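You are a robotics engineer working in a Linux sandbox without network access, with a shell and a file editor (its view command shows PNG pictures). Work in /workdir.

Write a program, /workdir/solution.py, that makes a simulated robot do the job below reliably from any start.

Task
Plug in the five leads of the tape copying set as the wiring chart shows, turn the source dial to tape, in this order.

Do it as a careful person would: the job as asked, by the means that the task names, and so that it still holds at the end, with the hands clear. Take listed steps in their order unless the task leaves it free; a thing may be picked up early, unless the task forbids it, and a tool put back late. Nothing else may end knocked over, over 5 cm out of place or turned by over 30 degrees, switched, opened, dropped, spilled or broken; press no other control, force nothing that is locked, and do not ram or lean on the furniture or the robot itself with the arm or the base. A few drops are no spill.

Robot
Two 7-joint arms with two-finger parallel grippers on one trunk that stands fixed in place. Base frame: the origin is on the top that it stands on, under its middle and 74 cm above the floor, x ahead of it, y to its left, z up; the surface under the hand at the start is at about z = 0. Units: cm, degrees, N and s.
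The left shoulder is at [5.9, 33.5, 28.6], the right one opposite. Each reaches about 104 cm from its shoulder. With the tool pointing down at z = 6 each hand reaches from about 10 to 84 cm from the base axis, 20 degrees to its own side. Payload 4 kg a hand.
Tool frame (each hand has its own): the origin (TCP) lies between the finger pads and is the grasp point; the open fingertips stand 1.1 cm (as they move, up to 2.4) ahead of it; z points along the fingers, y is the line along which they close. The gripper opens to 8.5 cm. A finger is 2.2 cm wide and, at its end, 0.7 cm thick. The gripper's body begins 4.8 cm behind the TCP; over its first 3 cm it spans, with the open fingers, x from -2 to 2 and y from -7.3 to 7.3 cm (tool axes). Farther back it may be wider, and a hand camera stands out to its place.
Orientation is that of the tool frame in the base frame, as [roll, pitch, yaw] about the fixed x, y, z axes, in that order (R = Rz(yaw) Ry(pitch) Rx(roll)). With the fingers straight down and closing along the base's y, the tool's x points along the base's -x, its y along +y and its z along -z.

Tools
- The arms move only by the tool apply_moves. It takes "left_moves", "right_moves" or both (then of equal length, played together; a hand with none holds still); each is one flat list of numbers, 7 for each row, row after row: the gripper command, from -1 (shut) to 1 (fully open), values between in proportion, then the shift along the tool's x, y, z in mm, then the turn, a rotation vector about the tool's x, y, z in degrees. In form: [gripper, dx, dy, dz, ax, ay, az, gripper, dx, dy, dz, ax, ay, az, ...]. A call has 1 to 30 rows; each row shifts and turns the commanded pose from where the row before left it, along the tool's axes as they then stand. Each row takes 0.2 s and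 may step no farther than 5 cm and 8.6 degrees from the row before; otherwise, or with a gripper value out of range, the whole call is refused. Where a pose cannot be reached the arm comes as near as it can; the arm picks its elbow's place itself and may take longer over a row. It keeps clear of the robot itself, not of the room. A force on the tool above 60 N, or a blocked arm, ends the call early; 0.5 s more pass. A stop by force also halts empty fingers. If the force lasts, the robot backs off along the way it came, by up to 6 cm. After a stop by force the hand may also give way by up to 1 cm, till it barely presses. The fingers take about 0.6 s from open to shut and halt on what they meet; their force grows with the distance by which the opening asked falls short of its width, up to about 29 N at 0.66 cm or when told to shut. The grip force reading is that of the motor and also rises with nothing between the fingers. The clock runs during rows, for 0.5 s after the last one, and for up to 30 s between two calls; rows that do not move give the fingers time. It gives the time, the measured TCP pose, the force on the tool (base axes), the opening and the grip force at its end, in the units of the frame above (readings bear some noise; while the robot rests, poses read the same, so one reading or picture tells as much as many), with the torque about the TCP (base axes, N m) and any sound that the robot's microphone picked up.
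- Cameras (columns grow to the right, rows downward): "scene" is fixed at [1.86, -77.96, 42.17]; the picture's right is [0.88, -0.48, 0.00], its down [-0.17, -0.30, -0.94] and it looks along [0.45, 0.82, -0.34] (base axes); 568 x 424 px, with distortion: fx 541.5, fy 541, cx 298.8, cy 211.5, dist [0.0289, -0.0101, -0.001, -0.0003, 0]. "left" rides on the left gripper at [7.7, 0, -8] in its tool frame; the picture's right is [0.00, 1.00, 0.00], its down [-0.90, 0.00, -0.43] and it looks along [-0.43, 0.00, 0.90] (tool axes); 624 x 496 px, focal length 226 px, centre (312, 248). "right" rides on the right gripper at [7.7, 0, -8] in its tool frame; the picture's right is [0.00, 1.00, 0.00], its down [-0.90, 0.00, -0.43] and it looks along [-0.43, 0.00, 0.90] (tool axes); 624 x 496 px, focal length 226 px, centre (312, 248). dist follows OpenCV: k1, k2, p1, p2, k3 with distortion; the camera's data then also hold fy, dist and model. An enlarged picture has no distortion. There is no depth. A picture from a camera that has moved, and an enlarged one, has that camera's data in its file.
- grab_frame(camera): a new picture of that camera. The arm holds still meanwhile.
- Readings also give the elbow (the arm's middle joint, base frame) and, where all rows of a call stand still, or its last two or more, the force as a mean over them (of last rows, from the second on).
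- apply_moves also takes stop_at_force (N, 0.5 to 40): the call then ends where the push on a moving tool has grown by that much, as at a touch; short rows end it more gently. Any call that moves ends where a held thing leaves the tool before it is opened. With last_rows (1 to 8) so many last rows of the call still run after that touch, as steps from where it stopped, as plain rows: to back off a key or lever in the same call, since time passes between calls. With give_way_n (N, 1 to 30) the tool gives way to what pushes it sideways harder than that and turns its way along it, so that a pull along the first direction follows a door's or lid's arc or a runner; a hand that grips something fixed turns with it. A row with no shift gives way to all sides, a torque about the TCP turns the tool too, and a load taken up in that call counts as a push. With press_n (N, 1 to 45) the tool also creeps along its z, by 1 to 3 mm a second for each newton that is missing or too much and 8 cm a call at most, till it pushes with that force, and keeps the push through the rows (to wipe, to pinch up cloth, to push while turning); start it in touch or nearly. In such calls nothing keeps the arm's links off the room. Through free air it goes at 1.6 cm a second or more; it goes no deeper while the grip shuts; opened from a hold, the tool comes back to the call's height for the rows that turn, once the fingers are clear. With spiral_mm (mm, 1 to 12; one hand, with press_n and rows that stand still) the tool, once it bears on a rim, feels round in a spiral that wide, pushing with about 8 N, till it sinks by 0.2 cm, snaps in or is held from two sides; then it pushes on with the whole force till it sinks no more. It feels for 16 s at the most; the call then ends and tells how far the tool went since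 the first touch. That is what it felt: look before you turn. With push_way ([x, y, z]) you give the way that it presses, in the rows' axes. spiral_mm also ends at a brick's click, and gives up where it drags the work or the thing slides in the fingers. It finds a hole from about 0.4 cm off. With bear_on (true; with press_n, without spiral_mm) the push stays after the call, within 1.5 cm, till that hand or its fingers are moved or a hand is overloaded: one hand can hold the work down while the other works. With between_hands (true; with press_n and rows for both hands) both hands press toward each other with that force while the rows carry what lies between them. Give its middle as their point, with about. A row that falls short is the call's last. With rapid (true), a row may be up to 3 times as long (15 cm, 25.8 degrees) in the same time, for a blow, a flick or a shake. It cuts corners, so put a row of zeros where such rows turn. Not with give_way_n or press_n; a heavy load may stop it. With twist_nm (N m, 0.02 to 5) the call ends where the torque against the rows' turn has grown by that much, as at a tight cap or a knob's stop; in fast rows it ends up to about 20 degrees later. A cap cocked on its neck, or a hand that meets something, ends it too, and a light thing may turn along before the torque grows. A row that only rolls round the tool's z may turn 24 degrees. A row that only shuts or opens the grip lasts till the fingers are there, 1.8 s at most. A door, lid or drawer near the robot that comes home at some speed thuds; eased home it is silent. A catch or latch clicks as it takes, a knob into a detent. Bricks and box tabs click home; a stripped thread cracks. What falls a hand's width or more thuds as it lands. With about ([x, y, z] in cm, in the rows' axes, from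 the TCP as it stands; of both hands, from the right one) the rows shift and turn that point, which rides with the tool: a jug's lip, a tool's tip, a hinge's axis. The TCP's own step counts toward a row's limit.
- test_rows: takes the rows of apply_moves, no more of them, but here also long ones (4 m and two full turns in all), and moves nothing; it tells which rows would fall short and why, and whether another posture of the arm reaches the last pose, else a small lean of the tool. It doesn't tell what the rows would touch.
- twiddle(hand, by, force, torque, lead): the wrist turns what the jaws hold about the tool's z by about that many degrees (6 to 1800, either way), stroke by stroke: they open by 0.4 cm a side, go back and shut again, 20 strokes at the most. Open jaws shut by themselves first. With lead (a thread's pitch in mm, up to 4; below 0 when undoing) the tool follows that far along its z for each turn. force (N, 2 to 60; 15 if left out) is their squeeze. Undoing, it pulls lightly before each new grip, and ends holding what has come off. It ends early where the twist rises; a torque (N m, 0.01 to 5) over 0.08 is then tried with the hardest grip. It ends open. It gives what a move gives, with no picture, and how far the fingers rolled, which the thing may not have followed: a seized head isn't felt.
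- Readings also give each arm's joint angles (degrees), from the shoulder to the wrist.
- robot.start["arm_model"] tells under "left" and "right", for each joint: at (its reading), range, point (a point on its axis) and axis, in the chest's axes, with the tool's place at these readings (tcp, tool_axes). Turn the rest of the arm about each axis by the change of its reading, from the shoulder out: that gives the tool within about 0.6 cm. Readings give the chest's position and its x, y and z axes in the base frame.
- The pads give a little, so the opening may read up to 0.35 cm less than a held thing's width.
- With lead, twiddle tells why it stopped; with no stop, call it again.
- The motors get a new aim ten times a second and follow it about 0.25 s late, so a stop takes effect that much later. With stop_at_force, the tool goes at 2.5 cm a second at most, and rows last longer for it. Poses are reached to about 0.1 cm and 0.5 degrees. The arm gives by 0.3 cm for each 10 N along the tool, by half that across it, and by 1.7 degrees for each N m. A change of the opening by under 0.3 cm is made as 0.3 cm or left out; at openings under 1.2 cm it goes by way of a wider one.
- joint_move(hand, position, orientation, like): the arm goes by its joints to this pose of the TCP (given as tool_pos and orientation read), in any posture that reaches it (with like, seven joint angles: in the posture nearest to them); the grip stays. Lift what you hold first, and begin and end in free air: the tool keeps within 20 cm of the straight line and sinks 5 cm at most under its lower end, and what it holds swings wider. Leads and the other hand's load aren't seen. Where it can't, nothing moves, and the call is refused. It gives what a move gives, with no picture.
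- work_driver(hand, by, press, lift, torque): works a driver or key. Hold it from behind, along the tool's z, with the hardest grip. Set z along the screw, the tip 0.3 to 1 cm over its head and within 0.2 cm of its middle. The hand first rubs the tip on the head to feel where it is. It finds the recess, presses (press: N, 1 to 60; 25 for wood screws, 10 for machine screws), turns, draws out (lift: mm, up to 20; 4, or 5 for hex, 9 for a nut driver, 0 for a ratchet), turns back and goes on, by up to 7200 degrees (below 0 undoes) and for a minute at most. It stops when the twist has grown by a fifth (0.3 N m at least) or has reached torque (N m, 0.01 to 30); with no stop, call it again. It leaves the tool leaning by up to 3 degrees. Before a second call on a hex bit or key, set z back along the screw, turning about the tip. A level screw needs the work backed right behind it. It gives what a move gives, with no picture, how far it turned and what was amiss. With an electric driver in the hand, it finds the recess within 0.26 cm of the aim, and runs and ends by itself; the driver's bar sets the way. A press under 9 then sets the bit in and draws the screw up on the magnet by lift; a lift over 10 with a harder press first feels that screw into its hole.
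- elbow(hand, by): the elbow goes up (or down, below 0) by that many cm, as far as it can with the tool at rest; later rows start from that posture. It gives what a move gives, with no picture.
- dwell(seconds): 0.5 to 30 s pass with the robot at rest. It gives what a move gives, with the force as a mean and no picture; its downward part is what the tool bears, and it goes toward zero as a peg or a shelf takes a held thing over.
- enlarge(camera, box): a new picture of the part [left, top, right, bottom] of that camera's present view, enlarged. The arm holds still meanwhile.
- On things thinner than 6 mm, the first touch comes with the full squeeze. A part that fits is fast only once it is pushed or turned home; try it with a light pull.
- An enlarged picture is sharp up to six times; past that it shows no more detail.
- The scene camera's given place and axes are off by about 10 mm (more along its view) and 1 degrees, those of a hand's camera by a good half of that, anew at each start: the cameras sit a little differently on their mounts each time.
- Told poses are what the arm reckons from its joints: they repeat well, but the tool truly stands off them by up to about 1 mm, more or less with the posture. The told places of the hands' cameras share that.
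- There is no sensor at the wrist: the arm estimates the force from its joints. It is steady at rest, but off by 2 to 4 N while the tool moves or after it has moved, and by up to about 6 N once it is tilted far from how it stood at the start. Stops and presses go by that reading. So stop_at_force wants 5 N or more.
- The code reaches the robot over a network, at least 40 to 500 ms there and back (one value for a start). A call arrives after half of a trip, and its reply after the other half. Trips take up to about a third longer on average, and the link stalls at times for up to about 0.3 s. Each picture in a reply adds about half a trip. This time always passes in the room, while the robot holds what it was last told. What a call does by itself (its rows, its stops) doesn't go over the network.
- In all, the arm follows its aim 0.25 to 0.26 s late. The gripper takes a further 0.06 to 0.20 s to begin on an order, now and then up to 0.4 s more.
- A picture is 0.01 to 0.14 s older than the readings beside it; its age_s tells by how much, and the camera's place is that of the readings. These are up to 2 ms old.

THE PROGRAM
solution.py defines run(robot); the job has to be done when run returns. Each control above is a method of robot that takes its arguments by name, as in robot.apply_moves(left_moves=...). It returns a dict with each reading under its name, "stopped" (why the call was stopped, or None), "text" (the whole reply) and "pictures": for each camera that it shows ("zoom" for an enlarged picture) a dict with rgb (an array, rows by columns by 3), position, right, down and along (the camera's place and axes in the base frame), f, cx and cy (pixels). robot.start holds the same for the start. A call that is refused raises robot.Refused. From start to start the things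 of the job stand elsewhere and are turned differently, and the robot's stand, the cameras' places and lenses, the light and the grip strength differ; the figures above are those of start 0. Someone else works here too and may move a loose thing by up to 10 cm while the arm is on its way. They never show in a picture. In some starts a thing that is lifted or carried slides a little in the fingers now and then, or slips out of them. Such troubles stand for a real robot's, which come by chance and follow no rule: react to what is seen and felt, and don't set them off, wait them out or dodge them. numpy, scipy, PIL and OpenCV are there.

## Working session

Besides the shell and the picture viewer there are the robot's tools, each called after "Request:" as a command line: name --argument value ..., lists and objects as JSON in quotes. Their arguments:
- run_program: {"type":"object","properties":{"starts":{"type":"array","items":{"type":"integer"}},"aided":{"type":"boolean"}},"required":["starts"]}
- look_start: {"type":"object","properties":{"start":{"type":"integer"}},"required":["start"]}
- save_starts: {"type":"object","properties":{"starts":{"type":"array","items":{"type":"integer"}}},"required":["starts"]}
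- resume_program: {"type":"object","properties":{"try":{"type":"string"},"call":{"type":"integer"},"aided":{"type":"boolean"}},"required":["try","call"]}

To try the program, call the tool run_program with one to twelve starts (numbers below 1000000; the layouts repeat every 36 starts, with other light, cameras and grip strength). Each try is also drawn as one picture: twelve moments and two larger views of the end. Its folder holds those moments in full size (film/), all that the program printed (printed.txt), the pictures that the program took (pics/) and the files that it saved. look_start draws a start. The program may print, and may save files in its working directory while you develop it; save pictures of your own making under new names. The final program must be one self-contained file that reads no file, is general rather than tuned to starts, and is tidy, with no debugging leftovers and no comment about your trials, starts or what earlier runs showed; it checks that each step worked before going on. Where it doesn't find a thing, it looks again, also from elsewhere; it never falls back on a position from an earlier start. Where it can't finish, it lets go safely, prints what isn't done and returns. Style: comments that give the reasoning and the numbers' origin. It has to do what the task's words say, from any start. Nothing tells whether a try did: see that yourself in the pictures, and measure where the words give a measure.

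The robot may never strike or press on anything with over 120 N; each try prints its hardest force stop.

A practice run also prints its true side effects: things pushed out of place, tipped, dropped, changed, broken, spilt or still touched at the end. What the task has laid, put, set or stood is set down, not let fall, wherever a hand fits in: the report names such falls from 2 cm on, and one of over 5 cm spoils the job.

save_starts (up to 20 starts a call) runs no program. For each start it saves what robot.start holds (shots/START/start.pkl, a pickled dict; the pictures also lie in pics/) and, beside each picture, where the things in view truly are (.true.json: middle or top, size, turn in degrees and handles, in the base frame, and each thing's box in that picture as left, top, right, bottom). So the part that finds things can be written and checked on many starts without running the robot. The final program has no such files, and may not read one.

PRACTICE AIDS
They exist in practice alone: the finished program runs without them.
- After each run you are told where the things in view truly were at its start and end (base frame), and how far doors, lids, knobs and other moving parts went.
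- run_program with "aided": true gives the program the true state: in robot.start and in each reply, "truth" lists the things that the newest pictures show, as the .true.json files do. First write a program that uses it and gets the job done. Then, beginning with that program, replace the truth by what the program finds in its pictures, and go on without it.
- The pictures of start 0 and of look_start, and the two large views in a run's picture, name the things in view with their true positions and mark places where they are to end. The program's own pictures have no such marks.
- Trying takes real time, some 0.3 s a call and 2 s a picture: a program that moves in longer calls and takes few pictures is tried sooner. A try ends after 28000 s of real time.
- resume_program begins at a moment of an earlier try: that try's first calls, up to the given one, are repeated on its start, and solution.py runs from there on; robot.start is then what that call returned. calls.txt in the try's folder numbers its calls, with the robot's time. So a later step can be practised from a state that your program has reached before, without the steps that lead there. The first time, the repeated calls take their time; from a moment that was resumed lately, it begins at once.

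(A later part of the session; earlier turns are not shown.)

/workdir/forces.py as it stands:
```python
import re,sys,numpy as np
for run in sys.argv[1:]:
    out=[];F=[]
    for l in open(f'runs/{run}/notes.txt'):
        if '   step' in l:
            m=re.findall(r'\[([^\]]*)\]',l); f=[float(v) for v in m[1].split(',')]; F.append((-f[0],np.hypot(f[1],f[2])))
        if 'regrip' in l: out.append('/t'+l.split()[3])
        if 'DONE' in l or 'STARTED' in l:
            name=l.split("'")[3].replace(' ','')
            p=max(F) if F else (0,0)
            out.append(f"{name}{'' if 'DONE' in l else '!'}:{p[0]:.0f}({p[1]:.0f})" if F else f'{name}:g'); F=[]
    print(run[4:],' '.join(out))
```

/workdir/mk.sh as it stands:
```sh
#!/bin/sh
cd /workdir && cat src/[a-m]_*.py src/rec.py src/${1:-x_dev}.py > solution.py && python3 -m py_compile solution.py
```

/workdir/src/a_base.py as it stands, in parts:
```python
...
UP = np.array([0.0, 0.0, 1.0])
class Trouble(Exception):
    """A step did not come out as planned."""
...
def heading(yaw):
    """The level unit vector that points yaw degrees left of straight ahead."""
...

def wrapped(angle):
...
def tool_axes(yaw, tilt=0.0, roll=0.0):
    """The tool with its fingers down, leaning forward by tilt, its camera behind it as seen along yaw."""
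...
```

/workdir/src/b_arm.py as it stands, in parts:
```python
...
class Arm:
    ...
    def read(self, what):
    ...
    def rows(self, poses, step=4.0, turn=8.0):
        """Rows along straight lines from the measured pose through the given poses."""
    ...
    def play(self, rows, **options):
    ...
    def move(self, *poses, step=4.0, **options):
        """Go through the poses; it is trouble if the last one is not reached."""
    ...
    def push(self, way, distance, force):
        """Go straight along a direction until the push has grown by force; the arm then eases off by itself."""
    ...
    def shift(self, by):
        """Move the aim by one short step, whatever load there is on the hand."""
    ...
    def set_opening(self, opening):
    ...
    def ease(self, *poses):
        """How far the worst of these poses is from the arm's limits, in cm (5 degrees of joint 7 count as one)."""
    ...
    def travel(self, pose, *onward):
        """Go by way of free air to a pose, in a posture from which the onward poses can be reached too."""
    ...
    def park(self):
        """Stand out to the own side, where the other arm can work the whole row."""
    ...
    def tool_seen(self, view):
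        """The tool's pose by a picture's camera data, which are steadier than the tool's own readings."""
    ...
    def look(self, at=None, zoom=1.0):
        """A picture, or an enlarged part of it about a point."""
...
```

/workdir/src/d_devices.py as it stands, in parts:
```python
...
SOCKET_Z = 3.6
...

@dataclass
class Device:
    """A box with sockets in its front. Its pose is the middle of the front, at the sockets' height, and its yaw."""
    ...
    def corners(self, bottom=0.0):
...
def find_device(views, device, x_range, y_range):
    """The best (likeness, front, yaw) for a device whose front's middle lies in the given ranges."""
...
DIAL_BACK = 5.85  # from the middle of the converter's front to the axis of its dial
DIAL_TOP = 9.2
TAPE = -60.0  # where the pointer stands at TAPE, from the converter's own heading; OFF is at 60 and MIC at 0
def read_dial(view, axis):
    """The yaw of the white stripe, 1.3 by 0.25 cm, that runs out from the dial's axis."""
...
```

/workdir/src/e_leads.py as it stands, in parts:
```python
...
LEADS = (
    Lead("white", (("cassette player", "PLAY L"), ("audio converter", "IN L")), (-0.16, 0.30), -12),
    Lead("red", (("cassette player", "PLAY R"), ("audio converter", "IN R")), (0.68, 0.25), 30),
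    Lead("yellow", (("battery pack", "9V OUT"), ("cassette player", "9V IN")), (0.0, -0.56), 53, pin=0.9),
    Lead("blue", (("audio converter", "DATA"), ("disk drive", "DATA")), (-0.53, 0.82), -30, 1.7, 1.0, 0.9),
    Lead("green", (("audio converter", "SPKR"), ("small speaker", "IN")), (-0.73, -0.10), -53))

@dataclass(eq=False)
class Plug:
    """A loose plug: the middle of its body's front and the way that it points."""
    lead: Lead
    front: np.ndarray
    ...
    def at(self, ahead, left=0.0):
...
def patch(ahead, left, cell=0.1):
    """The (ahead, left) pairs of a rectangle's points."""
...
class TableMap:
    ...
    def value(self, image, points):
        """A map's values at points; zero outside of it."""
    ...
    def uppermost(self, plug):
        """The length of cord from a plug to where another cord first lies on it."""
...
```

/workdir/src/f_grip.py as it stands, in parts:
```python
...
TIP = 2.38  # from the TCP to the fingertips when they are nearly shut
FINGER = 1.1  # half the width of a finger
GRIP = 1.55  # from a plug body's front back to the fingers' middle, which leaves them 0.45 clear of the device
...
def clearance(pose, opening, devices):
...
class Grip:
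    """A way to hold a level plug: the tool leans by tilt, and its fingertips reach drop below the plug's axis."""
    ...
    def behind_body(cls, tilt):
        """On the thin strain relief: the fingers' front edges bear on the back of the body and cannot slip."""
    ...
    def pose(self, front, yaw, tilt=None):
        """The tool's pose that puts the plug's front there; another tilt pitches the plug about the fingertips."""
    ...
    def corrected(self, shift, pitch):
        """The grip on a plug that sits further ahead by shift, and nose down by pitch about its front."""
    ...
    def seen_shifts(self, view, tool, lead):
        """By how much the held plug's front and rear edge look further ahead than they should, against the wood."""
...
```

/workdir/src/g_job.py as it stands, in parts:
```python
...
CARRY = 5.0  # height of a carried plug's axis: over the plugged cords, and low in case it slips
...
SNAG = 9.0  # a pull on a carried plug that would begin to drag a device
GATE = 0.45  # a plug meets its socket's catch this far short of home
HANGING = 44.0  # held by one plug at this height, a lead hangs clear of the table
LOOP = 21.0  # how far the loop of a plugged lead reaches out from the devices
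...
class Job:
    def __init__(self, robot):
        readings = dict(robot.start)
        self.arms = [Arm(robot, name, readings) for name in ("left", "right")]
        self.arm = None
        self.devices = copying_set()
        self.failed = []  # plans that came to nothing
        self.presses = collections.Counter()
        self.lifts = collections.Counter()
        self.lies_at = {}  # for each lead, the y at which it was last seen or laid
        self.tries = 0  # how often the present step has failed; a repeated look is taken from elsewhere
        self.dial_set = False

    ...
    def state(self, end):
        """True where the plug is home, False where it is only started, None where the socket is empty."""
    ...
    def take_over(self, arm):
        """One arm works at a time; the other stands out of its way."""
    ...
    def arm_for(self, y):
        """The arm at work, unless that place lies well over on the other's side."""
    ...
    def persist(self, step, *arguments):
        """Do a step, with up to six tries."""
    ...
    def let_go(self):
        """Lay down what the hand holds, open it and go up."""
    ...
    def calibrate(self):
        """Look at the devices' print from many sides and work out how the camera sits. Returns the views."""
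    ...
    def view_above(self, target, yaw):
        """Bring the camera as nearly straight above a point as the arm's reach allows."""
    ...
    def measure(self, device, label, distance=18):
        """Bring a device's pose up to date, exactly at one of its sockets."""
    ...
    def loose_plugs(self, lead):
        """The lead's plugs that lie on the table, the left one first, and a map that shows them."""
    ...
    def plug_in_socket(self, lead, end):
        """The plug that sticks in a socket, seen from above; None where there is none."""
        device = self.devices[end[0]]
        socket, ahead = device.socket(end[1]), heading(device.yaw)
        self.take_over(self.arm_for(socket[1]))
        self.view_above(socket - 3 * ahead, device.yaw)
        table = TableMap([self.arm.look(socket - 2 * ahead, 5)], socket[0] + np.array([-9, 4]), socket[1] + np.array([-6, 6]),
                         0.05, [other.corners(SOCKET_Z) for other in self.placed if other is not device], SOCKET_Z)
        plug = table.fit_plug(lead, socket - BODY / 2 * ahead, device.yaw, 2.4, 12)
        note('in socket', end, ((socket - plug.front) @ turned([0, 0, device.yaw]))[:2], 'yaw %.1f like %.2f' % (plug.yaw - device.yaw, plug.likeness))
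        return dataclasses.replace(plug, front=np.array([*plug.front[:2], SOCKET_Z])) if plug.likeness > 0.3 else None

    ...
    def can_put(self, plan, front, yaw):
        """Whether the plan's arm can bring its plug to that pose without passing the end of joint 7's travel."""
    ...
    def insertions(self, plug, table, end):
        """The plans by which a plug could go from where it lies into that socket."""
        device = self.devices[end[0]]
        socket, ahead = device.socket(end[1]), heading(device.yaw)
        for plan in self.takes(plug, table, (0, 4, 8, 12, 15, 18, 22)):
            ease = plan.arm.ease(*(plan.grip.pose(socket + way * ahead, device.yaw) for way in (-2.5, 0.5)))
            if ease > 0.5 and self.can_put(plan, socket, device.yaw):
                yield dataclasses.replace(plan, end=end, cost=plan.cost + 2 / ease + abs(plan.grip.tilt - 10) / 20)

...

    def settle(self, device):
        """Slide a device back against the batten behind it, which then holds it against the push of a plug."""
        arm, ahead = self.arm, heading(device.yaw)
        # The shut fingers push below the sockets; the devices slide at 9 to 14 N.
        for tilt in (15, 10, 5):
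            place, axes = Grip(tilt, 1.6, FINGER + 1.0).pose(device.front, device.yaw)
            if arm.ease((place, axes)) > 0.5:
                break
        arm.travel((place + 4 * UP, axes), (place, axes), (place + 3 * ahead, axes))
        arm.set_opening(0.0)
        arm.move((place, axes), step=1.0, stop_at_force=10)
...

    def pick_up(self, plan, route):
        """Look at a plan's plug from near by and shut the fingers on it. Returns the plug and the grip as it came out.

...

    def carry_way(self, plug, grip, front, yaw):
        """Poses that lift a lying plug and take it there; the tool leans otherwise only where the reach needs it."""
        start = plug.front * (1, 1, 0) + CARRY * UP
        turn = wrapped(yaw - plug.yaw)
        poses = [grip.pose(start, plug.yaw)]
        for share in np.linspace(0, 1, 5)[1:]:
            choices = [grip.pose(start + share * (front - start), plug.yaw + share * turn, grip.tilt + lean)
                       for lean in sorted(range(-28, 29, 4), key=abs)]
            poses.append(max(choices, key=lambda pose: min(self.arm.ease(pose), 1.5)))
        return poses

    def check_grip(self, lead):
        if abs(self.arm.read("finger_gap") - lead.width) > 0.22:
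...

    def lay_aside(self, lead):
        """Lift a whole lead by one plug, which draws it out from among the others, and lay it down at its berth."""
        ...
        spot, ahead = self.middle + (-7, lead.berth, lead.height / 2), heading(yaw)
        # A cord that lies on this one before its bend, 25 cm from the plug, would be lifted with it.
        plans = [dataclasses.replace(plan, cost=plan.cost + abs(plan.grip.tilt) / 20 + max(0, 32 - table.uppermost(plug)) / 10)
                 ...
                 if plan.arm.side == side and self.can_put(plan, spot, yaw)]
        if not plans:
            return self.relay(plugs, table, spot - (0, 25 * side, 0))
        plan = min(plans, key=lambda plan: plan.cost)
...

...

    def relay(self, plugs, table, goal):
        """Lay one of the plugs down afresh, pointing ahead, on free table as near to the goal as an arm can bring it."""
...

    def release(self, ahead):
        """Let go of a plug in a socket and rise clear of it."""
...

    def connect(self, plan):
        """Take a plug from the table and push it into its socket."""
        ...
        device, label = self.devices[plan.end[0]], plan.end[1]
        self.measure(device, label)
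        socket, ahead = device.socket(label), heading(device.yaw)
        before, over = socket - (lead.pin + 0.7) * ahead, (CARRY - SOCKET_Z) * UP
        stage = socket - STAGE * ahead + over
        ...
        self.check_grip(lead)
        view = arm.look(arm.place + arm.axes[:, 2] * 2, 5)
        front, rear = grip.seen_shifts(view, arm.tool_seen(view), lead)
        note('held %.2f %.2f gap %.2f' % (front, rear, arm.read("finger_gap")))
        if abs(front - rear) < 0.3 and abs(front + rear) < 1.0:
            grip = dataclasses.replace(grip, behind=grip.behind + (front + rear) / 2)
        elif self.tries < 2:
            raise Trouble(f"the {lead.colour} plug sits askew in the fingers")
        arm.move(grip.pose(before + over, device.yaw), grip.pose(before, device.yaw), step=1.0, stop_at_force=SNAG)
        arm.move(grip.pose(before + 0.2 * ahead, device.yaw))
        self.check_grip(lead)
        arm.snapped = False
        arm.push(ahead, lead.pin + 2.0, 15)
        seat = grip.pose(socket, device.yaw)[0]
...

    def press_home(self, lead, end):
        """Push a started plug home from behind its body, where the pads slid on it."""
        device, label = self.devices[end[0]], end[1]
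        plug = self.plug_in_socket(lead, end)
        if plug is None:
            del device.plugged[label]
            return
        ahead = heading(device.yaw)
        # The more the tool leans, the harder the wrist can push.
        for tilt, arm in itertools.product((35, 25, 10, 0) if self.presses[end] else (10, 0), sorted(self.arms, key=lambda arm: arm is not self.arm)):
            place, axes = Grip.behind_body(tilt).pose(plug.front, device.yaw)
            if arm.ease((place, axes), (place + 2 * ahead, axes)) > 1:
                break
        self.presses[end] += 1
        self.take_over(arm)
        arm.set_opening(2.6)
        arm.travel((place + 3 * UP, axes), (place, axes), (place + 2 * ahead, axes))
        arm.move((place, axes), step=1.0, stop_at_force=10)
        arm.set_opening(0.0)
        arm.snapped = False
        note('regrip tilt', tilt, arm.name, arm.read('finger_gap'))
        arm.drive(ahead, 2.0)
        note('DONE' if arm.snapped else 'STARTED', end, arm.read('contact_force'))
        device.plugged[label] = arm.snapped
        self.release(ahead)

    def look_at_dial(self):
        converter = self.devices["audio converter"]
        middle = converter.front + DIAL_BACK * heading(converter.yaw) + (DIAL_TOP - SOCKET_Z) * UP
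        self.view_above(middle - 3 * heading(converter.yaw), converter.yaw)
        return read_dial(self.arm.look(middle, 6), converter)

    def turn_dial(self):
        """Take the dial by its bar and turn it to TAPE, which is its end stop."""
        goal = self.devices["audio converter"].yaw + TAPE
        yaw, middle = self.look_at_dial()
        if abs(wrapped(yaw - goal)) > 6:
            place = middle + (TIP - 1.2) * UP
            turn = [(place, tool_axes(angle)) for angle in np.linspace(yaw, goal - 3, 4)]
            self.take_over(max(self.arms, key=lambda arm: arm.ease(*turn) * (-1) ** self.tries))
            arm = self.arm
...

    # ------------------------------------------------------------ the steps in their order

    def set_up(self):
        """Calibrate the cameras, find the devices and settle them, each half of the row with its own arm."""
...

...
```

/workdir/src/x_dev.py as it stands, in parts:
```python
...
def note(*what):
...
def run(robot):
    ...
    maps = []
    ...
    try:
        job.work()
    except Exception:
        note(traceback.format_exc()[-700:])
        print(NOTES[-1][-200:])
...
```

```bash
cd /workdir && cat > ed.py <<'E'
def sub(f,a,b,count=1):
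    s=open(f).read()
    assert s.count(a)>=1,(f,a)
    open(f,'w').write(s.replace(a,b,count))
def between(f,a,b,new):
    s=open(f).read(); i=s.index(a); j=s.index(b,i+1) if b else len(s)
    open(f,'w').write(s[:i]+new+s[j:])
A,B,C,D,E_,F,G=['/workdir/src/'+n for n in ('a_base.py','b_arm.py','c_calib.py','d_devices.py','e_leads.py','f_grip.py','g_job.py')]
E
python3 - <<'E'
import sys; sys.path.insert(0,'/workdir')
from ed import *
sub(G,"[other.corners(SOCKET_Z) for other in self.placed if other is not device]","[other.corners(SOCKET_Z) for other in self.placed]")
sub(G,"(0, 4, 8, 12, 15, 18, 22)","(0, 3, 6, 9, 12, 15, 18)")
sub(G,"abs(plan.grip.tilt - 10) / 20)","abs(plan.grip.tilt - 9) / 20)")
sub(G,"        self.lies_at = {}","        self.spots = []  # where plugs have been laid afresh\n        self.lies_at = {}")

between(G,'    def settle(','    def pick_up','''    def nudge(self, device, left, slant=0.0, distance=5.0):
        """Push on a device's front with the shut fingers, so far left of its middle. Returns how far it went."""
        arm, ahead, way = self.arm, heading(device.yaw), heading(device.yaw + slant)
        touch, axes = Grip(10, 0.5, FINGER).pose(device.front + left * heading(device.yaw + 90), device.yaw)
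        run_up = 1.0 / (way @ ahead)
        place = touch - run_up * way
        arm.travel((place + 4 * UP, axes), (place, axes), (place + 3 * way, axes))
        if arm.opening > 0:
            arm.set_opening(0.0)
        arm.move((place, axes), step=1.0, stop_at_force=10)
        arm.push(way, run_up + distance, 24)  # the devices slide at 9 to 22 N
        gone = (arm.place - touch) @ way
        note('nudged', device.name, 'at %.1f slant %.0f gone %.1f' % (left, slant, gone))
        arm.play(arm.rows([(arm.place - 1.2 * ahead, axes), (arm.place - 1.2 * ahead + 4 * UP, axes)]))
        return gone

    def stand_off(self, device):
        """How far a device stands before the line of the settled ones, and by how many degrees it is turned from it."""
        line = max(self.settled, key=lambda other: other.front[0])
        return (line.front - device.front) @ heading(line.yaw), device.yaw - line.yaw

    def settle(self, device, label):
        """Slide a device squarely against the batten behind it, which then holds it against the push of a plug.

        A device that touches the batten with one corner only would swing round under that push and jam the plug."""
        width = device.size[0]
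        for rounds in range(6):
            self.measure(device, label, 18 if device in self.settled else 24)
            if rounds and width > 10 and device not in self.settled:
                self.settled.append(device)
            gap, skew = self.stand_off(device) if self.settled else (np.inf, device.yaw)
            side = np.copysign(1, skew)  # the side that is further from the batten
            if device.plugged or rounds == 5 or (gap < 0.6 and abs(skew) < 2):
                return
            if width > 10:
                # 5.9 cm from the middle is between two sockets, and there a push leaves the other end about where it is.
                gone = [self.nudge(device, 5.9 * side * way) for way in (1, -1, 1)]
                device.front = device.front + np.mean(gone[1:]) * heading(device.yaw)
                continue
            if gap > 0.4 + width / 2 * np.sin(np.radians(abs(skew))):
                device.front = device.front + self.nudge(device, 0.0) * heading(device.yaw)
            if abs(skew) >= 2:
                # Pushed near a front corner, the box turns about a point 6 cm back on its other side; the finger follows.
                turn, lever = np.clip(skew, -12, 12), width - 1.3
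                slant = side * np.degrees(np.arctan2(6, lever)) - turn / 2
                gone = self.nudge(device, side * (width / 2 - 1.3), slant, np.hypot(6, lever) * np.radians(abs(turn)) + 0.5)
                device.front = device.front + 0.8 * gone * heading(device.yaw + slant)
                device.yaw -= turn

''')
sub(G,"        self.failed = []","        self.settled = []  # the long devices, once they stand against the batten\n        self.failed = []")
sub(D,"@dataclass\nclass Device","@dataclass(eq=False)\nclass Device")

between(G,'    def carry_way','    def check_grip','''    def carry_way(self, plug, grip, front, yaw):
        """Poses that lift a lying plug and take it there, with the tool as upright as the reach allows."""
        start = plug.front * (1, 1, 0) + CARRY * UP
        turn = wrapped(yaw - plug.yaw)
        poses = [grip.pose(start, plug.yaw)]
        for share in np.linspace(0, 1, 5)[1:]:
            choices = [grip.pose(start + share * (front - start), plug.yaw + share * turn, grip.tilt * (1 - share) + lean)
                       for lean in sorted(range(-28, 29, 4), key=abs)]
            poses.append(max(choices, key=lambda pose: min(self.arm.ease(pose), 1.5)))
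        return poses

''')

sub(G,'''            return self.relay(plugs, table, spot - (0, 25 * side, 0))''','''            return self.relay(plugs, table, spot - (0, 25 * side, 0), plans_for)''')
between(G,'        # A cord that lies on this one','        if not plans:','''
        def plans_for(plug):
            return (plan for plan in self.takes(plug, table, (0, 10, -10, 20), (GRIP, 0.6, 2.4), (0, 180))
                    if plan.arm.side == side and self.can_put(plan, spot, yaw))

        # A cord that lies on this one before its bend, 25 cm from the plug, would be lifted with it.
        plans = [dataclasses.replace(plan, cost=plan.cost + abs(plan.grip.tilt) / 20 + max(0, 32 - table.uppermost(plug)) / 10)
                 for plug in plugs for plan in plans_for(plug)]
''')

between(G,'    def relay(','    def release','''    def free_spots(self, plugs, table, goal):
        """Poses in which one of the plugs could be laid on free table, with their costs, those near the goal first."""
        lead = plugs[0].lead
        anchor = next((self.devices[name].socket(label) for name, label in lead.ends if self.state((name, label)) is not None), None)
        taken = np.max([share for colour, share in table.share.items() if colour != lead.colour], axis=0) + ~table.open
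        spots = []
        for back, left in itertools.product((5, 7, 10, 14, 18), np.arange(-55, 56, 2.5)):
            spot = Plug(lead, self.middle + (-back, left, lead.height / 2), 0.0)
            if anchor is not None:
                # The further it lies from the plugged end, the more the cord turns a plug outward.
                aside = spot.front[1] - anchor[1]
                spot.yaw = np.sign(aside) * np.clip((abs(aside) - 14) * 3.5, 0, 80)
                if np.linalg.norm(spot.front - anchor) > 32:
                    continue
            cost = np.linalg.norm(spot.front - goal) + 300 * np.mean(table.value(taken, spot.at(*patch((-6, 2.5), (-2.2, 2.2), 0.15).T)) > 0.5) \\
                + 50 * self.in_the_way(spot) + sum(20 for front in (*self.spots, *(plug.front for plug in plugs))
                                                   if np.linalg.norm(spot.front - front) < 4)
            spots.append((cost / 10, spot))
        return sorted(spots, key=lambda spot: spot[0])

    def relay(self, plugs, table, goal, plans_for):
        """Lay one of the plugs down afresh near the goal, so that there are plans for it even if it then turns a little."""
        lead = plugs[0].lead
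        takes = [plan for plug in plugs for plan in self.takes(plug, table, (0, 10, -10, 20, -20), (GRIP, 0.6, 2.4), (0, 180))]
        takes.sort(key=lambda plan: plan.cost + abs(plan.grip.tilt) / 20)
        choices = []
        for cost, spot in self.free_spots(plugs, table, goal):
            if choices and cost > min(choice[0] for choice in choices):
                break
            plan = next((plan for plan in takes if self.can_put(plan, spot.front, spot.yaw)), None)
            if plan:
                cost += plan.cost + abs(plan.grip.tilt) / 20 + np.mean([
                    min((then.cost for then in plans_for(dataclasses.replace(spot, yaw=spot.yaw + turn))), default=8) for turn in (-15, 15)])
                choices.append((cost, plan, spot))
        if not choices:
            raise Trouble(f"no hand can get at the {lead.colour} lead")
        cost, plan, spot = min(choices, key=lambda choice: choice[0])
        note('RELAY', lead.colour, plan.arm.name, plan.grip, plan.plug.front, 'yaw %.0f to' % plan.plug.yaw, spot.front, spot.yaw, 'cost %.1f of %d' % (cost, len(choices)))

        def route(plug, grip):
            # The last stretch goes the way that the plug points, so that the cord does not turn it when it is let go.
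            return [*self.carry_way(plug, grip, spot.at(-4) + CARRY * UP, spot.yaw), grip.pose(spot.front + 1.5 * UP, spot.yaw)]

        plug, grip = self.pick_up(plan, route)
        plan.arm.move(*route(plug, grip), step=2.0, stop_at_force=SNAG)
        self.let_go()
        self.spots.append(spot.front)
        self.lies_at[lead.colour] = spot.front[1]
        self.failed.remove(plan)

''')

sub(G,'''        self.measure(device, label)
        socket, ahead = device.socket(label), heading(device.yaw)
        before,''','''        self.settle(device, label)
        socket, ahead = device.socket(label), heading(device.yaw)
        before,''')
between(G,"        view = arm.look(arm.place + arm.axes[:, 2] * 2, 5)","        arm.move(grip.pose(before + over",'''        view = arm.look(arm.place + arm.axes[:, 2] * 2, 5)
        front, rear = grip.seen_shifts(view, arm.tool_seen(view), lead)
        pitch = grip.pitch(front, rear)
        note('held %.2f %.2f gap %.2f pitch %.1f' % (front, rear, arm.read("finger_gap"), pitch))
        if abs(pitch) < 13 and abs(front + rear) < 1.0:
            # The tool leans to make the plug level, as far as the arm's reach and the device's top allow.
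            grips = [grip.corrected(front - 0.5 * np.radians(pitch), pitch * share) for share in (1, 0.7, 0.4, 0)]
            grip = next((grip for grip in grips if arm.ease(grip.pose(before, device.yaw), grip.pose(socket, device.yaw)) > 0.3
                         and clearance(grip.pose(socket, device.yaw), lead.width, [device]) > 0.15), grips[-1])
        elif self.tries < 2:
            raise Trouble(f"the {lead.colour} plug sits askew in the fingers")
''')

between(G,'    def press_home','    # ------------------------------------------------------------ the steps','''    def press_home(self, lead, end):
        """Push a started plug home from behind its body, where the pads cannot slide off it or hold it askew."""
        device, label = self.devices[end[0]], end[1]
        plug = self.plug_in_socket(lead, end)
        if plug is None:
            del device.plugged[label]
            return
        aside = (plug.front - device.socket(label)) @ heading(device.yaw + 90)
        if abs(aside) > 0.5:  # the device has swung round
            device.front, device.yaw = device.front + aside * heading(device.yaw + 90), plug.yaw
        ahead = heading(device.yaw)
        # The more the tool leans, the harder the wrist can push.
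        tilts = [tilt for tilt in (45, 35, 25, 10, 0) if tilt <= (10, 35, 45)[min(self.presses[end], 2)]]
        for tilt, arm in itertools.product(tilts, sorted(self.arms, key=lambda arm: arm is not self.arm)):
            place, axes = Grip.behind_body(tilt).pose(plug.front, device.yaw)
            if arm.ease((place, axes), (place + 2 * ahead, axes)) > 1:
                break
        self.presses[end] += 1
        self.take_over(arm)
        arm.set_opening(2.6)
        arm.travel((place + 3 * UP, axes), (place, axes), (place + 2 * ahead, axes))
        arm.move((place, axes), step=1.0, stop_at_force=10)
        arm.set_opening(0.0)
        arm.snapped = False
        note('regrip tilt', tilt, arm.name, arm.read('finger_gap'))
        if arm.read("finger_gap") < 0.15:  # what was seen lies on the table below the socket
            del device.plugged[label]
        else:
            arm.drive(ahead, 2.0)
            note('DONE' if arm.snapped else 'STARTED', end, arm.read('contact_force'))
            device.plugged[label] = arm.snapped
        self.release(ahead)

    def dial_pointer(self, axis, yaw):
        self.view_above(axis - 3 * heading(yaw), yaw)
        return read_dial(self.arm.look(axis, 6), axis)

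    def turn_dial(self):
        """Take the dial by its bar and turn it to TAPE, which is its end stop."""
        converter = self.devices["audio converter"]
        self.take_over(self.arm_for(converter.front[1]))
        self.measure(converter, "MIC")
        axis = converter.front + DIAL_BACK * heading(converter.yaw) + (DIAL_TOP - SOCKET_Z) * UP
        goal, yaw = converter.yaw + TAPE, self.dial_pointer(axis, converter.yaw)
        if abs(wrapped(yaw - goal)) > 6:
            place = axis + (TIP - 1.2) * UP
            turn = [(place, tool_axes(angle)) for angle in np.linspace(yaw, goal - 2, 4)]
            self.take_over(max(self.arms, key=lambda arm: min(arm.ease(*turn), 4) + (arm is self.arm) * (-1) ** self.tries))
            arm = self.arm
            arm.set_opening(2.6)
            arm.travel((place + 3 * UP, turn[0][1]), *turn)
            arm.move(turn[0], step=1.0, stop_at_force=10)
            arm.set_opening(0.0)
            note('dial gap', arm.read('finger_gap'), arm.name, arm.read('contact_force'))
            reply = arm.play(arm.rows(turn[1:], turn=4.5), twist_nm=0.8)
            note('turned', arm.read('orientation'), arm.read('moment'), arm.read('contact_force'), reply.get('heard'), reply['stopped'])
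            arm.set_opening(2.6)
            arm.shift(5 * UP)
            off = abs(wrapped(self.dial_pointer(axis, converter.yaw) - goal))
            if off > 6:
                raise Trouble(f"the dial stands {off:.0f} degrees off TAPE")
        self.dial_set = True

''')

between(G,'    def set_up(',None,'''    def find_converter(self):
        converter = self.devices["audio converter"]
        self.take_over(self.arms[0])
        likeness, front, yaw = find_device(self.calibrate(), converter, (30.0, 56.0), (-40.0, 30.0))
        if likeness < 0.25:
            raise Trouble("the audio converter was not found")
        note('converter', front, yaw, likeness)
        converter.front, converter.yaw = front, yaw

    def set_up(self):
        """Calibrate the cameras, find the devices and settle them, each half of the row with its own arm."""
        battery, player, converter, drive, speaker = self.devices.values()
        for arm in self.arms:
            self.persist(arm.park)
        self.persist(self.find_converter)
        self.persist(self.find_beside, player, converter, 1)
        self.persist(self.find_beside, battery, player, 1)
        self.persist(self.settle, player, "REC R")
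        self.persist(self.settle, battery, "9V OUT")
        self.persist(self.take_over, self.arms[1])
        self.persist(self.calibrate)
        self.persist(self.find_beside, drive, converter, -1)
        self.persist(self.find_beside, speaker, drive, -1)
        for device, label in ((converter, "MIC"), (speaker, "IN"), (drive, "DATA")):
            self.persist(self.settle, device, label)

    def in_the_way(self, plug):
        """Whether a plug of a wholly loose lead lies where the loop of an earlier lead hangs or will hang.

        From there it could only be taken by threading its cord through that loop, which would drag the devices."""
        spans = [sorted(self.devices[name].socket(label)[1] for name, label in earlier.ends) for earlier in LEADS[:LEADS.index(plug.lead)]]
        return all(self.state(end) is None for end in plug.lead.ends) and plug.front[0] > self.middle[0] - LOOP \\
            and any(right - 5 < plug.front[1] < left + 5 for right, left in spans)

    def next_plug(self, lead):
        """Do the next thing that gets the lead's plugs nearer to being home."""
        for end in lead.ends:
            if self.state(end) is False and self.presses[end] < PRESSES:
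                return self.press_home(lead, end)
        plugs, table = self.loose_plugs(lead)
        for other in reversed(LEADS[LEADS.index(lead):]):
            seen = table.plugs(other, 0.55)
            if self.lifts[other.colour] < 3 and any(map(self.in_the_way, seen)):
                self.lies_at[other.colour] = np.mean([plug.front[1] for plug in seen])
                self.lay_aside(other)
                self.lifts[other.colour] += 1
                return
        ends = [end for end in lead.ends if self.state(end) is None]
        middle = np.mean([self.devices[name].socket(label) for name, label in ends], axis=0)
        # The plug on the side to which the lead must go leads the way, so that the cord is not crossed.
        leftward = middle[1] > self.lies_at[lead.colour]
        plans = [dataclasses.replace(plan, cost=plan.cost + 1.5 * (len(plugs) > 1 and leftward == bool(index)) + 4 * (index != place))
                 for (index, plug), (place, end) in itertools.product(enumerate(plugs), enumerate(ends))
                 for plan in self.insertions(plug, table, end)]
        if self.tries == 3 and len(ends) == 2:
            return self.lay_aside(lead)
        if not plans or self.tries in (2, 4):
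            return self.relay(plugs, table, middle - (10, 0, SOCKET_Z),
                              lambda plug: (plan for end in ends for plan in self.insertions(plug, table, end)))
        plan = min(plans, key=lambda plan: plan.cost)
        note('PLAN', plan.arm.name, lead.colour, plan.end, plan.grip.tilt, 'cost %.1f' % plan.cost)
        self.connect(plan)

    def wanting(self, end):
        """Whether there is still something to try for this socket."""
        return self.state(end) is None or (not self.state(end) and self.presses[end] < PRESSES)

    def inspect(self, lead, end):
        """See that a plug has not been drawn out again by the later work."""
        device, label = self.devices[end[0]], end[1]
        plug = self.plug_in_socket(lead, end)
        if plug is None:
            del device.plugged[label]
        elif (device.socket(label) - plug.front) @ heading(device.yaw) > 0.3:
            device.plugged[label] = False

    def work(self):
        self.set_up()
        for _ in range(3):
            for lead in LEADS:
                with contextlib.suppress(Trouble):  # the other leads are still worth doing, and this one gets another round
                    for _ in range(12):
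                        if any(map(self.wanting, lead.ends)):
                            self.persist(self.next_plug, lead)
            for lead, end in sorted(SOCKETS, key=lambda pair: self.devices[pair[1][0]].socket(pair[1][1])[1]):
                if self.state(end):
                    self.persist(self.inspect, lead, end)
            if not any(self.wanting(end) for _, end in SOCKETS):
                return self.persist(self.turn_dial)
''')
sub(E_,'''

@dataclass(eq=False)
class Plug''','''SOCKETS = [(lead, end) for lead in LEADS for end in lead.ends]


@dataclass(eq=False)
class Plug''')
sub(G,"GATE = 0.45  # a plug meets its socket's catch this far short of home\n","PRESSES = 5  # how often a started plug is pushed again\n")
sub('/workdir/src/x_dev.py',"        job.work()\n","        job.work()\n        job.arm.park()\n")
E
./mk.sh && python3 -m pyflakes solution.py 2>/dev/null | head
```

```text
(no output)
```

Request:
run_program --starts '[22,15,8]'

```text
start 22: the program ran to its end; ended at 1285 s after 684 calls; force stops 0; side effects: none; picture: runs/023_start22/film.png
truly, at the start (base frame, cm): red lead middle [25.8, 42.8, 0.3]; red plug middle [37.7, 45.8, 0.6], turned -91.0 degrees; red plug middle [37.6, 39.4, 0.6], turned -91.0 degrees; yellow lead middle [24.4, 17.5, 0.3]; yellow plug middle [32.9, 26.0, 0.6], turned -60.0 degrees; yellow plug middle [36.1, 20.5, 0.6], turned -60.0 degrees; green lead middle [26.7, 7.6, 0.3]; green plug middle [39.0, 9.6, 0.6], turned -97.0 degrees; green plug middle [38.1, 3.2, 0.6], turned -97.0 degrees; white lead middle [24.2, -5.1, 0.3]; white plug middle [35.9, -1.4, 0.6], turned -87.0 degrees; white plug middle [36.3, -7.8, 0.6], turned -87.0 degrees; blue lead middle [24.8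, -19.6, 0.3]; blue plug middle [36.6, -17.2, 0.5], turned -94.0 degrees; blue plug middle [36.1, -23.6, 0.5], turned -94.0 degrees; source dial middle [51.2, 3.0, 8.1], turned to 0.0 degrees (shut 0.0, open 120.0)
truly, at the end (base frame, cm): red lead middle [34.3, 13.3, 1.9]; red plug middle [45.9, 19.6, 3.6], turned -90.0 degrees; red plug middle [45.8, 7.3, 3.6], turned -91.0 degrees; yellow lead middle [34.4, 39.0, 1.4]; yellow plug middle [45.7, 43.8, 3.5], turned -90.0 degrees; yellow plug middle [45.7, 35.4, 3.6], turned -90.0 degrees; green lead middle [35.5, -15.8, 1.7]; green plug middle [45.5, -4.3, 3.6], turned -91.0 degrees; green plug middle [45.9, -27.6, 3.6], turned -90.0 degrees; white lead middle [34.3, 17.3, 1.8]; white plug middle [45.9, 23.4, 3.6], turned -90.0 degrees; white plug middle [45.8, 10.9, 3.6], turned -91.0 degrees; blue lead middle [34.3, -6.8, 1.7]; blue plug middle [45.4, -0.4, 3.6], turned -90.0 degrees; blue plug middle [45.7, -13.2, 3.6], turned -90.0 degrees; source dial middle [52.8, 3.2, 8.1], turned to 120.0 degrees (shut 0.0, open 120.0)
truly, parts that move: source dial turns from 0 (shut) to 120 (open) degrees: 0 at the start, 0 to 120 on the way, 120 at the end
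seated 10 dial True started 0 troubles 2

start 15: the program ran to its end; ended at 1701 s after 792 calls; force stops 0; side effects: none; picture: runs/023_start15/film.png
truly, at the start (base frame, cm): red lead middle [21.2, 19.8, 0.3]; red plug middle [30.1, 28.9, 0.6], turned -61.0 degrees; red plug middle [32.5, 22.8, 0.6], turned -55.0 degrees; yellow lead middle [17.2, 10.5, 0.4]; yellow plug middle [26.9, 18.0, 0.6], turned -64.0 degrees; yellow plug middle [28.9, 12.2, 0.6], turned -66.0 degrees; green lead middle [20.1, -5.3, 0.3]; green plug middle [28.2, 4.0, 0.6], turned -56.0 degrees; green plug middle [31.7, -1.4, 0.6], turned -56.0 degrees; white lead middle [22.1, -18.9, 0.3]; white plug middle [31.7, -11.3, 0.6], turned -69.0 degrees; white plug middle [34.4, -17.2, 0.6], turned -67.0 degrees; blue lead middle [15.0, -21.7, 0.4]; blue plug middle [27.3, -23.3, 0.6], turned -111.0 degrees; blue plug middle [24.2, -28.7, 0.5], turned -108.0 degrees; source dial middle [46.8, -7.5, 8.1], turned to 0.0 degrees (shut 0.0, open 120.0)
truly, at the end (base frame, cm): red lead middle [29.3, 2.8, 1.9]; red plug middle [40.9, 9.3, 3.6], turned -90.0 degrees; red plug middle [40.9, -3.3, 3.6], turned -91.0 degrees; yellow lead middle [29.4, 28.6, 1.6]; yellow plug middle [40.7, 32.9, 3.6], turned -91.0 degrees; yellow plug middle [40.7, 25.1, 3.6], turned -90.0 degrees; green lead middle [34.1, -22.6, 2.8]; green plug middle [40.7, -14.9, 3.6], turned -90.0 degrees; green plug middle [40.9, -33.4, 3.6], turned -91.0 degrees; white lead middle [29.4, 6.6, 1.8]; white plug middle [40.9, 13.1, 3.6], turned -90.0 degrees; white plug middle [40.9, 0.3, 3.6], turned -91.0 degrees; blue lead middle [29.3, -17.0, 1.8]; blue plug middle [40.6, -11.1, 3.6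], turned -90.0 degrees; blue plug middle [40.7, -23.2, 3.6], turned -90.0 degrees; source dial middle [47.9, -7.4, 8.1], turned to 120.0 degrees (shut 0.0, open 120.0)
truly, parts that move: source dial turns from 0 (shut) to 120 (open) degrees: 0 at the start, 0 to 120 on the way, 120 at the end
seated 10 dial True started 0 troubles 4

start 8: the program ran to its end; ended at 2565 s after 1462 calls; force stops 0; side effects: none; picture: runs/023_start8/film.png
truly, at the start (base frame, cm): red lead middle [23.3, 33.8, 0.3]; red plug middle [35.5, 32.2, 0.6], turned -112.0 degrees; red plug middle [33.0, 26.3, 0.6], turned -112.0 degrees; yellow lead middle [26.9, 21.7, 0.3]; yellow plug middle [38.2, 17.4, 0.6], turned -126.0 degrees; yellow plug middle [34.4, 12.2, 0.6], turned -126.0 degrees; green lead middle [25.8, -1.1, 0.4]; green plug middle [35.6, 6.5, 0.6], turned -62.0 degrees; green plug middle [37.9, 0.7, 0.6], turned -70.0 degrees; white lead middle [23.9, -2.1, 0.5]; white plug middle [36.2, -6.5, 0.6], turned -119.0 degrees; white plug middle [30.7, -11.6, 0.6], turned -129.0 degrees; blue lead middle [28.4, -23.1, 0.3]; blue plug middle [40.4, -24.7, 0.5], turned -113.0 degrees; blue plug middle [37.8, -30.6, 0.5], turned -113.0 degrees; source dial middle [52.9, -7.0, 8.1], turned to 0.0 degrees (shut 0.0, open 120.0)
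truly, at the end (base frame, cm): red lead middle [34.4, 3.1, 1.8]; red plug middle [45.9, 9.4, 3.6], turned -90.0 degrees; red plug middle [45.9, -2.9, 3.6], turned -91.0 degrees; yellow lead middle [34.3, 30.5, 1.7]; yellow plug middle [45.6, 34.6, 3.6], turned -88.0 degrees; yellow plug middle [45.7, 25.2, 3.6], turned -90.0 degrees; green lead middle [35.3, -25.8, 1.9]; green plug middle [45.8, -14.5, 3.6], turned -90.0 degrees; green plug middle [45.9, -34.5, 3.6], turned -90.0 degrees; white lead middle [39.0, 11.7, 2.8]; white plug middle [45.9, 13.2, 3.6], turned -90.0 degrees; white plug middle [45.9, 0.7, 3.6], turned -91.0 degrees; blue lead middle [34.4, -17.3, 1.6]; blue plug middle [45.5, -10.7, 3.6], turned -88.0 degrees; blue plug middle [45.7, -23.8, 3.6], turned -91.0 degrees; source dial middle [52.9, -7.0, 8.1], turned to 120.0 degrees (shut 0.0, open 120.0)
truly, parts that move: source dial turns from 0 (shut) to 120 (open) degrees: 0 at the start, 0 to 120 on the way, 120 at the end
seated 10 dial True started 1 troubles 20
```

```bash
cd /workdir && cat > brief.sh <<'E'
#!/bin/sh
for r in "$@"; do echo "== $r"; grep -E "TROUBLE|RELAY|ASIDE|STARTED|Error|Trouble" runs/$r/notes.txt | sed -E 's/Grip\(tilt=([-0-9]+), drop=[^,]*, behind=([0-9.]+), turn=([0-9]+)\)/t\1 b\2 r\3/; s/TROUBLE next_plug/T/' | cut -c1-140; done
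E
chmod +x brief.sh; ./brief.sh 023_start22 023_start15 023_start8; python3 forces.py 023_start22 023_start15 023_start8; grep -E "nudged|socket.*(speaker|battery)" runs/023_start22/notes.txt | cut -c1-100 | head -24
```

```text
== 023_start22
199 ASIDE green right t0 b1.55 r0 cost 0.1 upper [50, 50] 1
226 ASIDE yellow left t0 b1.55 r0 cost 0.3 upper [51, 51] 1
234 T the left arm does not reach all the way from [36. 21.  5.]
242 ASIDE yellow left t-10 b1.55 r0 cost 0.8 upper [51, 51] 0
250 T the left arm does not reach all the way from [33. 26.  5.]
258 ASIDE yellow left t0 b1.55 r180 cost 2.1 upper [51, 51] 1
== 023_start15
27 TROUBLE find_beside the left camera cannot get a view of [40. 36.  4.]
64 TROUBLE settle the left camera cannot get a view of [40. 34.  4.]
188 ASIDE green right t0 b1.55 r0 cost 0.1 upper [50, 50] 0
215 ASIDE yellow left t0 b1.55 r0 cost 0.4 upper [51, 51] 1
568 T the green plug missed the socket SPKR
581 ASIDE green right t0 b1.55 r0 cost 0.2 upper [51, 51] 0
635 T the green plug missed the socket SPKR
648 ASIDE green right t0 b1.55 r0 cost 0.2 upper [51, 51] 0
== 023_start8
183 ASIDE green right t0 b1.55 r0 cost 1.1 upper [22, 12] 0
209 ASIDE yellow left t0 b1.55 r0 cost 0.2 upper [50, 50] 1
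387 T the yellow plug sits askew in the fingers
413 T the yellow plug sits askew in the fingers
420 RELAY yellow left t0 b1.55 r0 [33.45 54.88  0.6 ] yaw 62 to [40.06 29.61  0.6 ] 0.0 cost 1.3 of 42
551 STARTED ('audio converter', 'DATA') [1.7, -2.0, 0.3] [-0.09  0.06 -0.08]
630 T the green plug missed the socket SPKR
641 ASIDE green right t0 b1.55 r0 cost 0.2 upper [51, 51] 0
677 T the green plug sits askew in the fingers
688 ASIDE green right t0 b1.55 r0 cost 0.2 upper [50, 50] 0
724 T the green plug sits askew in the fingers
752 T the green plug sits askew in the fingers
762 RELAY green right t0 b1.55 r0 [ 32.46 -47.08   0.6 ] yaw -50 to [ 42.1  -30.44   0.6 ] 0.0 cost 1.9 of 29
829 T the green plug sits askew in the fingers
861 T the green plug missed the socket SPKR
871 RELAY green right t0 b1.55 r0 [ 41.07 -14.64   0.6 ] yaw 1 to [ 29.17 -10.42   0.6 ] 35.66669266168808 cost 1.4 of 12
912 T the green plug missed the socket SPKR
947 T the green plug missed the socket SPKR
957 RELAY green right t0 b1.55 r0 [ 41.13 -14.67   0.6 ] yaw 2 to [ 42.12 -20.44   0.6 ] 0.5938122916777857 cost 2.4 of 36
998 T the green plug missed the socket SPKR
1026 T the green plug sits askew in the fingers
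1033 RELAY green right t0 b2.4 r0 [ 38.23 -14.58   0.6 ] yaw 5 to [ 42.15 -15.46   0.6 ] 18.020218556678646 cost 4.0 of 89
1071 T the green plug missed the socket SPKR
1103 T the green plug missed the socket SPKR
1113 RELAY green right t0 b2.4 r0 [ 41.13 -14.68   0.6 ] yaw 2 to [37.11 -5.45  0.6 ] 53.056018290603475 cost 4.3 of 90
1154 T the green plug missed the socket SPKR
1182 T the green plug sits askew in the fingers
1189 RELAY green right t0 b2.4 r0 [ 38.23 -14.58   0.6 ] yaw 5 to [33.14 -7.96  0.6 ] 44.26473646079578 cost 4.6 of 95
1230 T the green plug missed the socket SPKR
1259 T the green plug missed the socket SPKR
1269 RELAY green right t0 b2.4 r0 [ 41.27 -14.67   0.6 ] yaw 2 to [ 33.12 -25.44   0.6 ] 0.0 cost 6.1 of 98
1310 T the green plug missed the socket SPKR
1342 T the green plug missed the socket SPKR
1349 RELAY green right t0 b2.4 r0 [ 40.97 -14.8    0.6 ] yaw 2 to [ 37.19 -27.95   0.6 ] 0.0 cost 7.5 of 102
start22 PLAYL:g INL:19(2) INR:g PLAYR:14(2) 9VIN:g 9VOUT:g DATA:g DATA:g SPKR:g IN:17(3)
start15 PLAYL:15(2) INL:19(3) INR:18(2) PLAYR:20(3) 9VIN:16(2) 9VOUT:15(3) DATA:14(1) DATA:g IN:23(1) SPKR:20(4)
start8 INL:g PLAYL:g INR:22(5) PLAYR:21(3) 9VOUT:g 9VIN:20(3) DATA!:33(4) /t10 DATA:18(1) DATA:16(2) IN:18(5) SPKR:30(1)
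47 nudged cassette player at -5.9 slant 0 gone 0.9
52 nudged cassette player at 5.9 slant 0 gone 0.7
57 nudged cassette player at -5.9 slant 0 gone 0.9
73 socket battery pack 9V OUT [46.33 43.81  3.71] yaw -0.2 pattern 0.0 like 0.75 share 1.00
116 nudged audio converter at -5.9 slant 0 gone 1.6
121 nudged audio converter at 5.9 slant 0 gone 1.8
126 nudged audio converter at -5.9 slant 0 gone 1.9
142 socket small speaker IN [ 46.46 -22.44   3.66] yaw -31.0 pattern 0.0 like 0.66 share 1.00
147 nudged small speaker at -3.2 slant -32 gone 2.1
156 socket small speaker IN [ 46.36 -24.39   3.63] yaw -19.7 pattern -19.0 like 0.89 share 1.00
161 nudged small speaker at -3.2 slant -32 gone 2.1
170 socket small speaker IN [ 46.53 -26.29   3.64] yaw -8.4 pattern -7.7 like 0.89 share 1.00
175 nudged small speaker at -3.2 slant -34 gone 1.7
184 socket small speaker IN [ 47.06 -27.53   3.62] yaw 0.1 pattern 0.2 like 0.88 share 1.00
451 socket battery pack 9V OUT [46.31 43.78  3.75] yaw -0.2 pattern -0.2 like 0.75 share 1.00
456 nudged battery pack at 0.0 slant 0 gone 0.7
465 socket battery pack 9V OUT [46.78 43.78  3.71] yaw 0.2 pattern -0.2 like 0.76 share 1.00
602 socket small speaker IN [ 47.03 -27.44   3.65] yaw 0.2 pattern 0.1 like 0.88 share 1.00
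630 in socket ('small speaker', 'IN') [0.03 0.08] yaw -0.8 like 0.97
660 in socket ('battery pack', '9V OUT') [ 0.03 -0.  ] yaw 0.0 like 0.97
```

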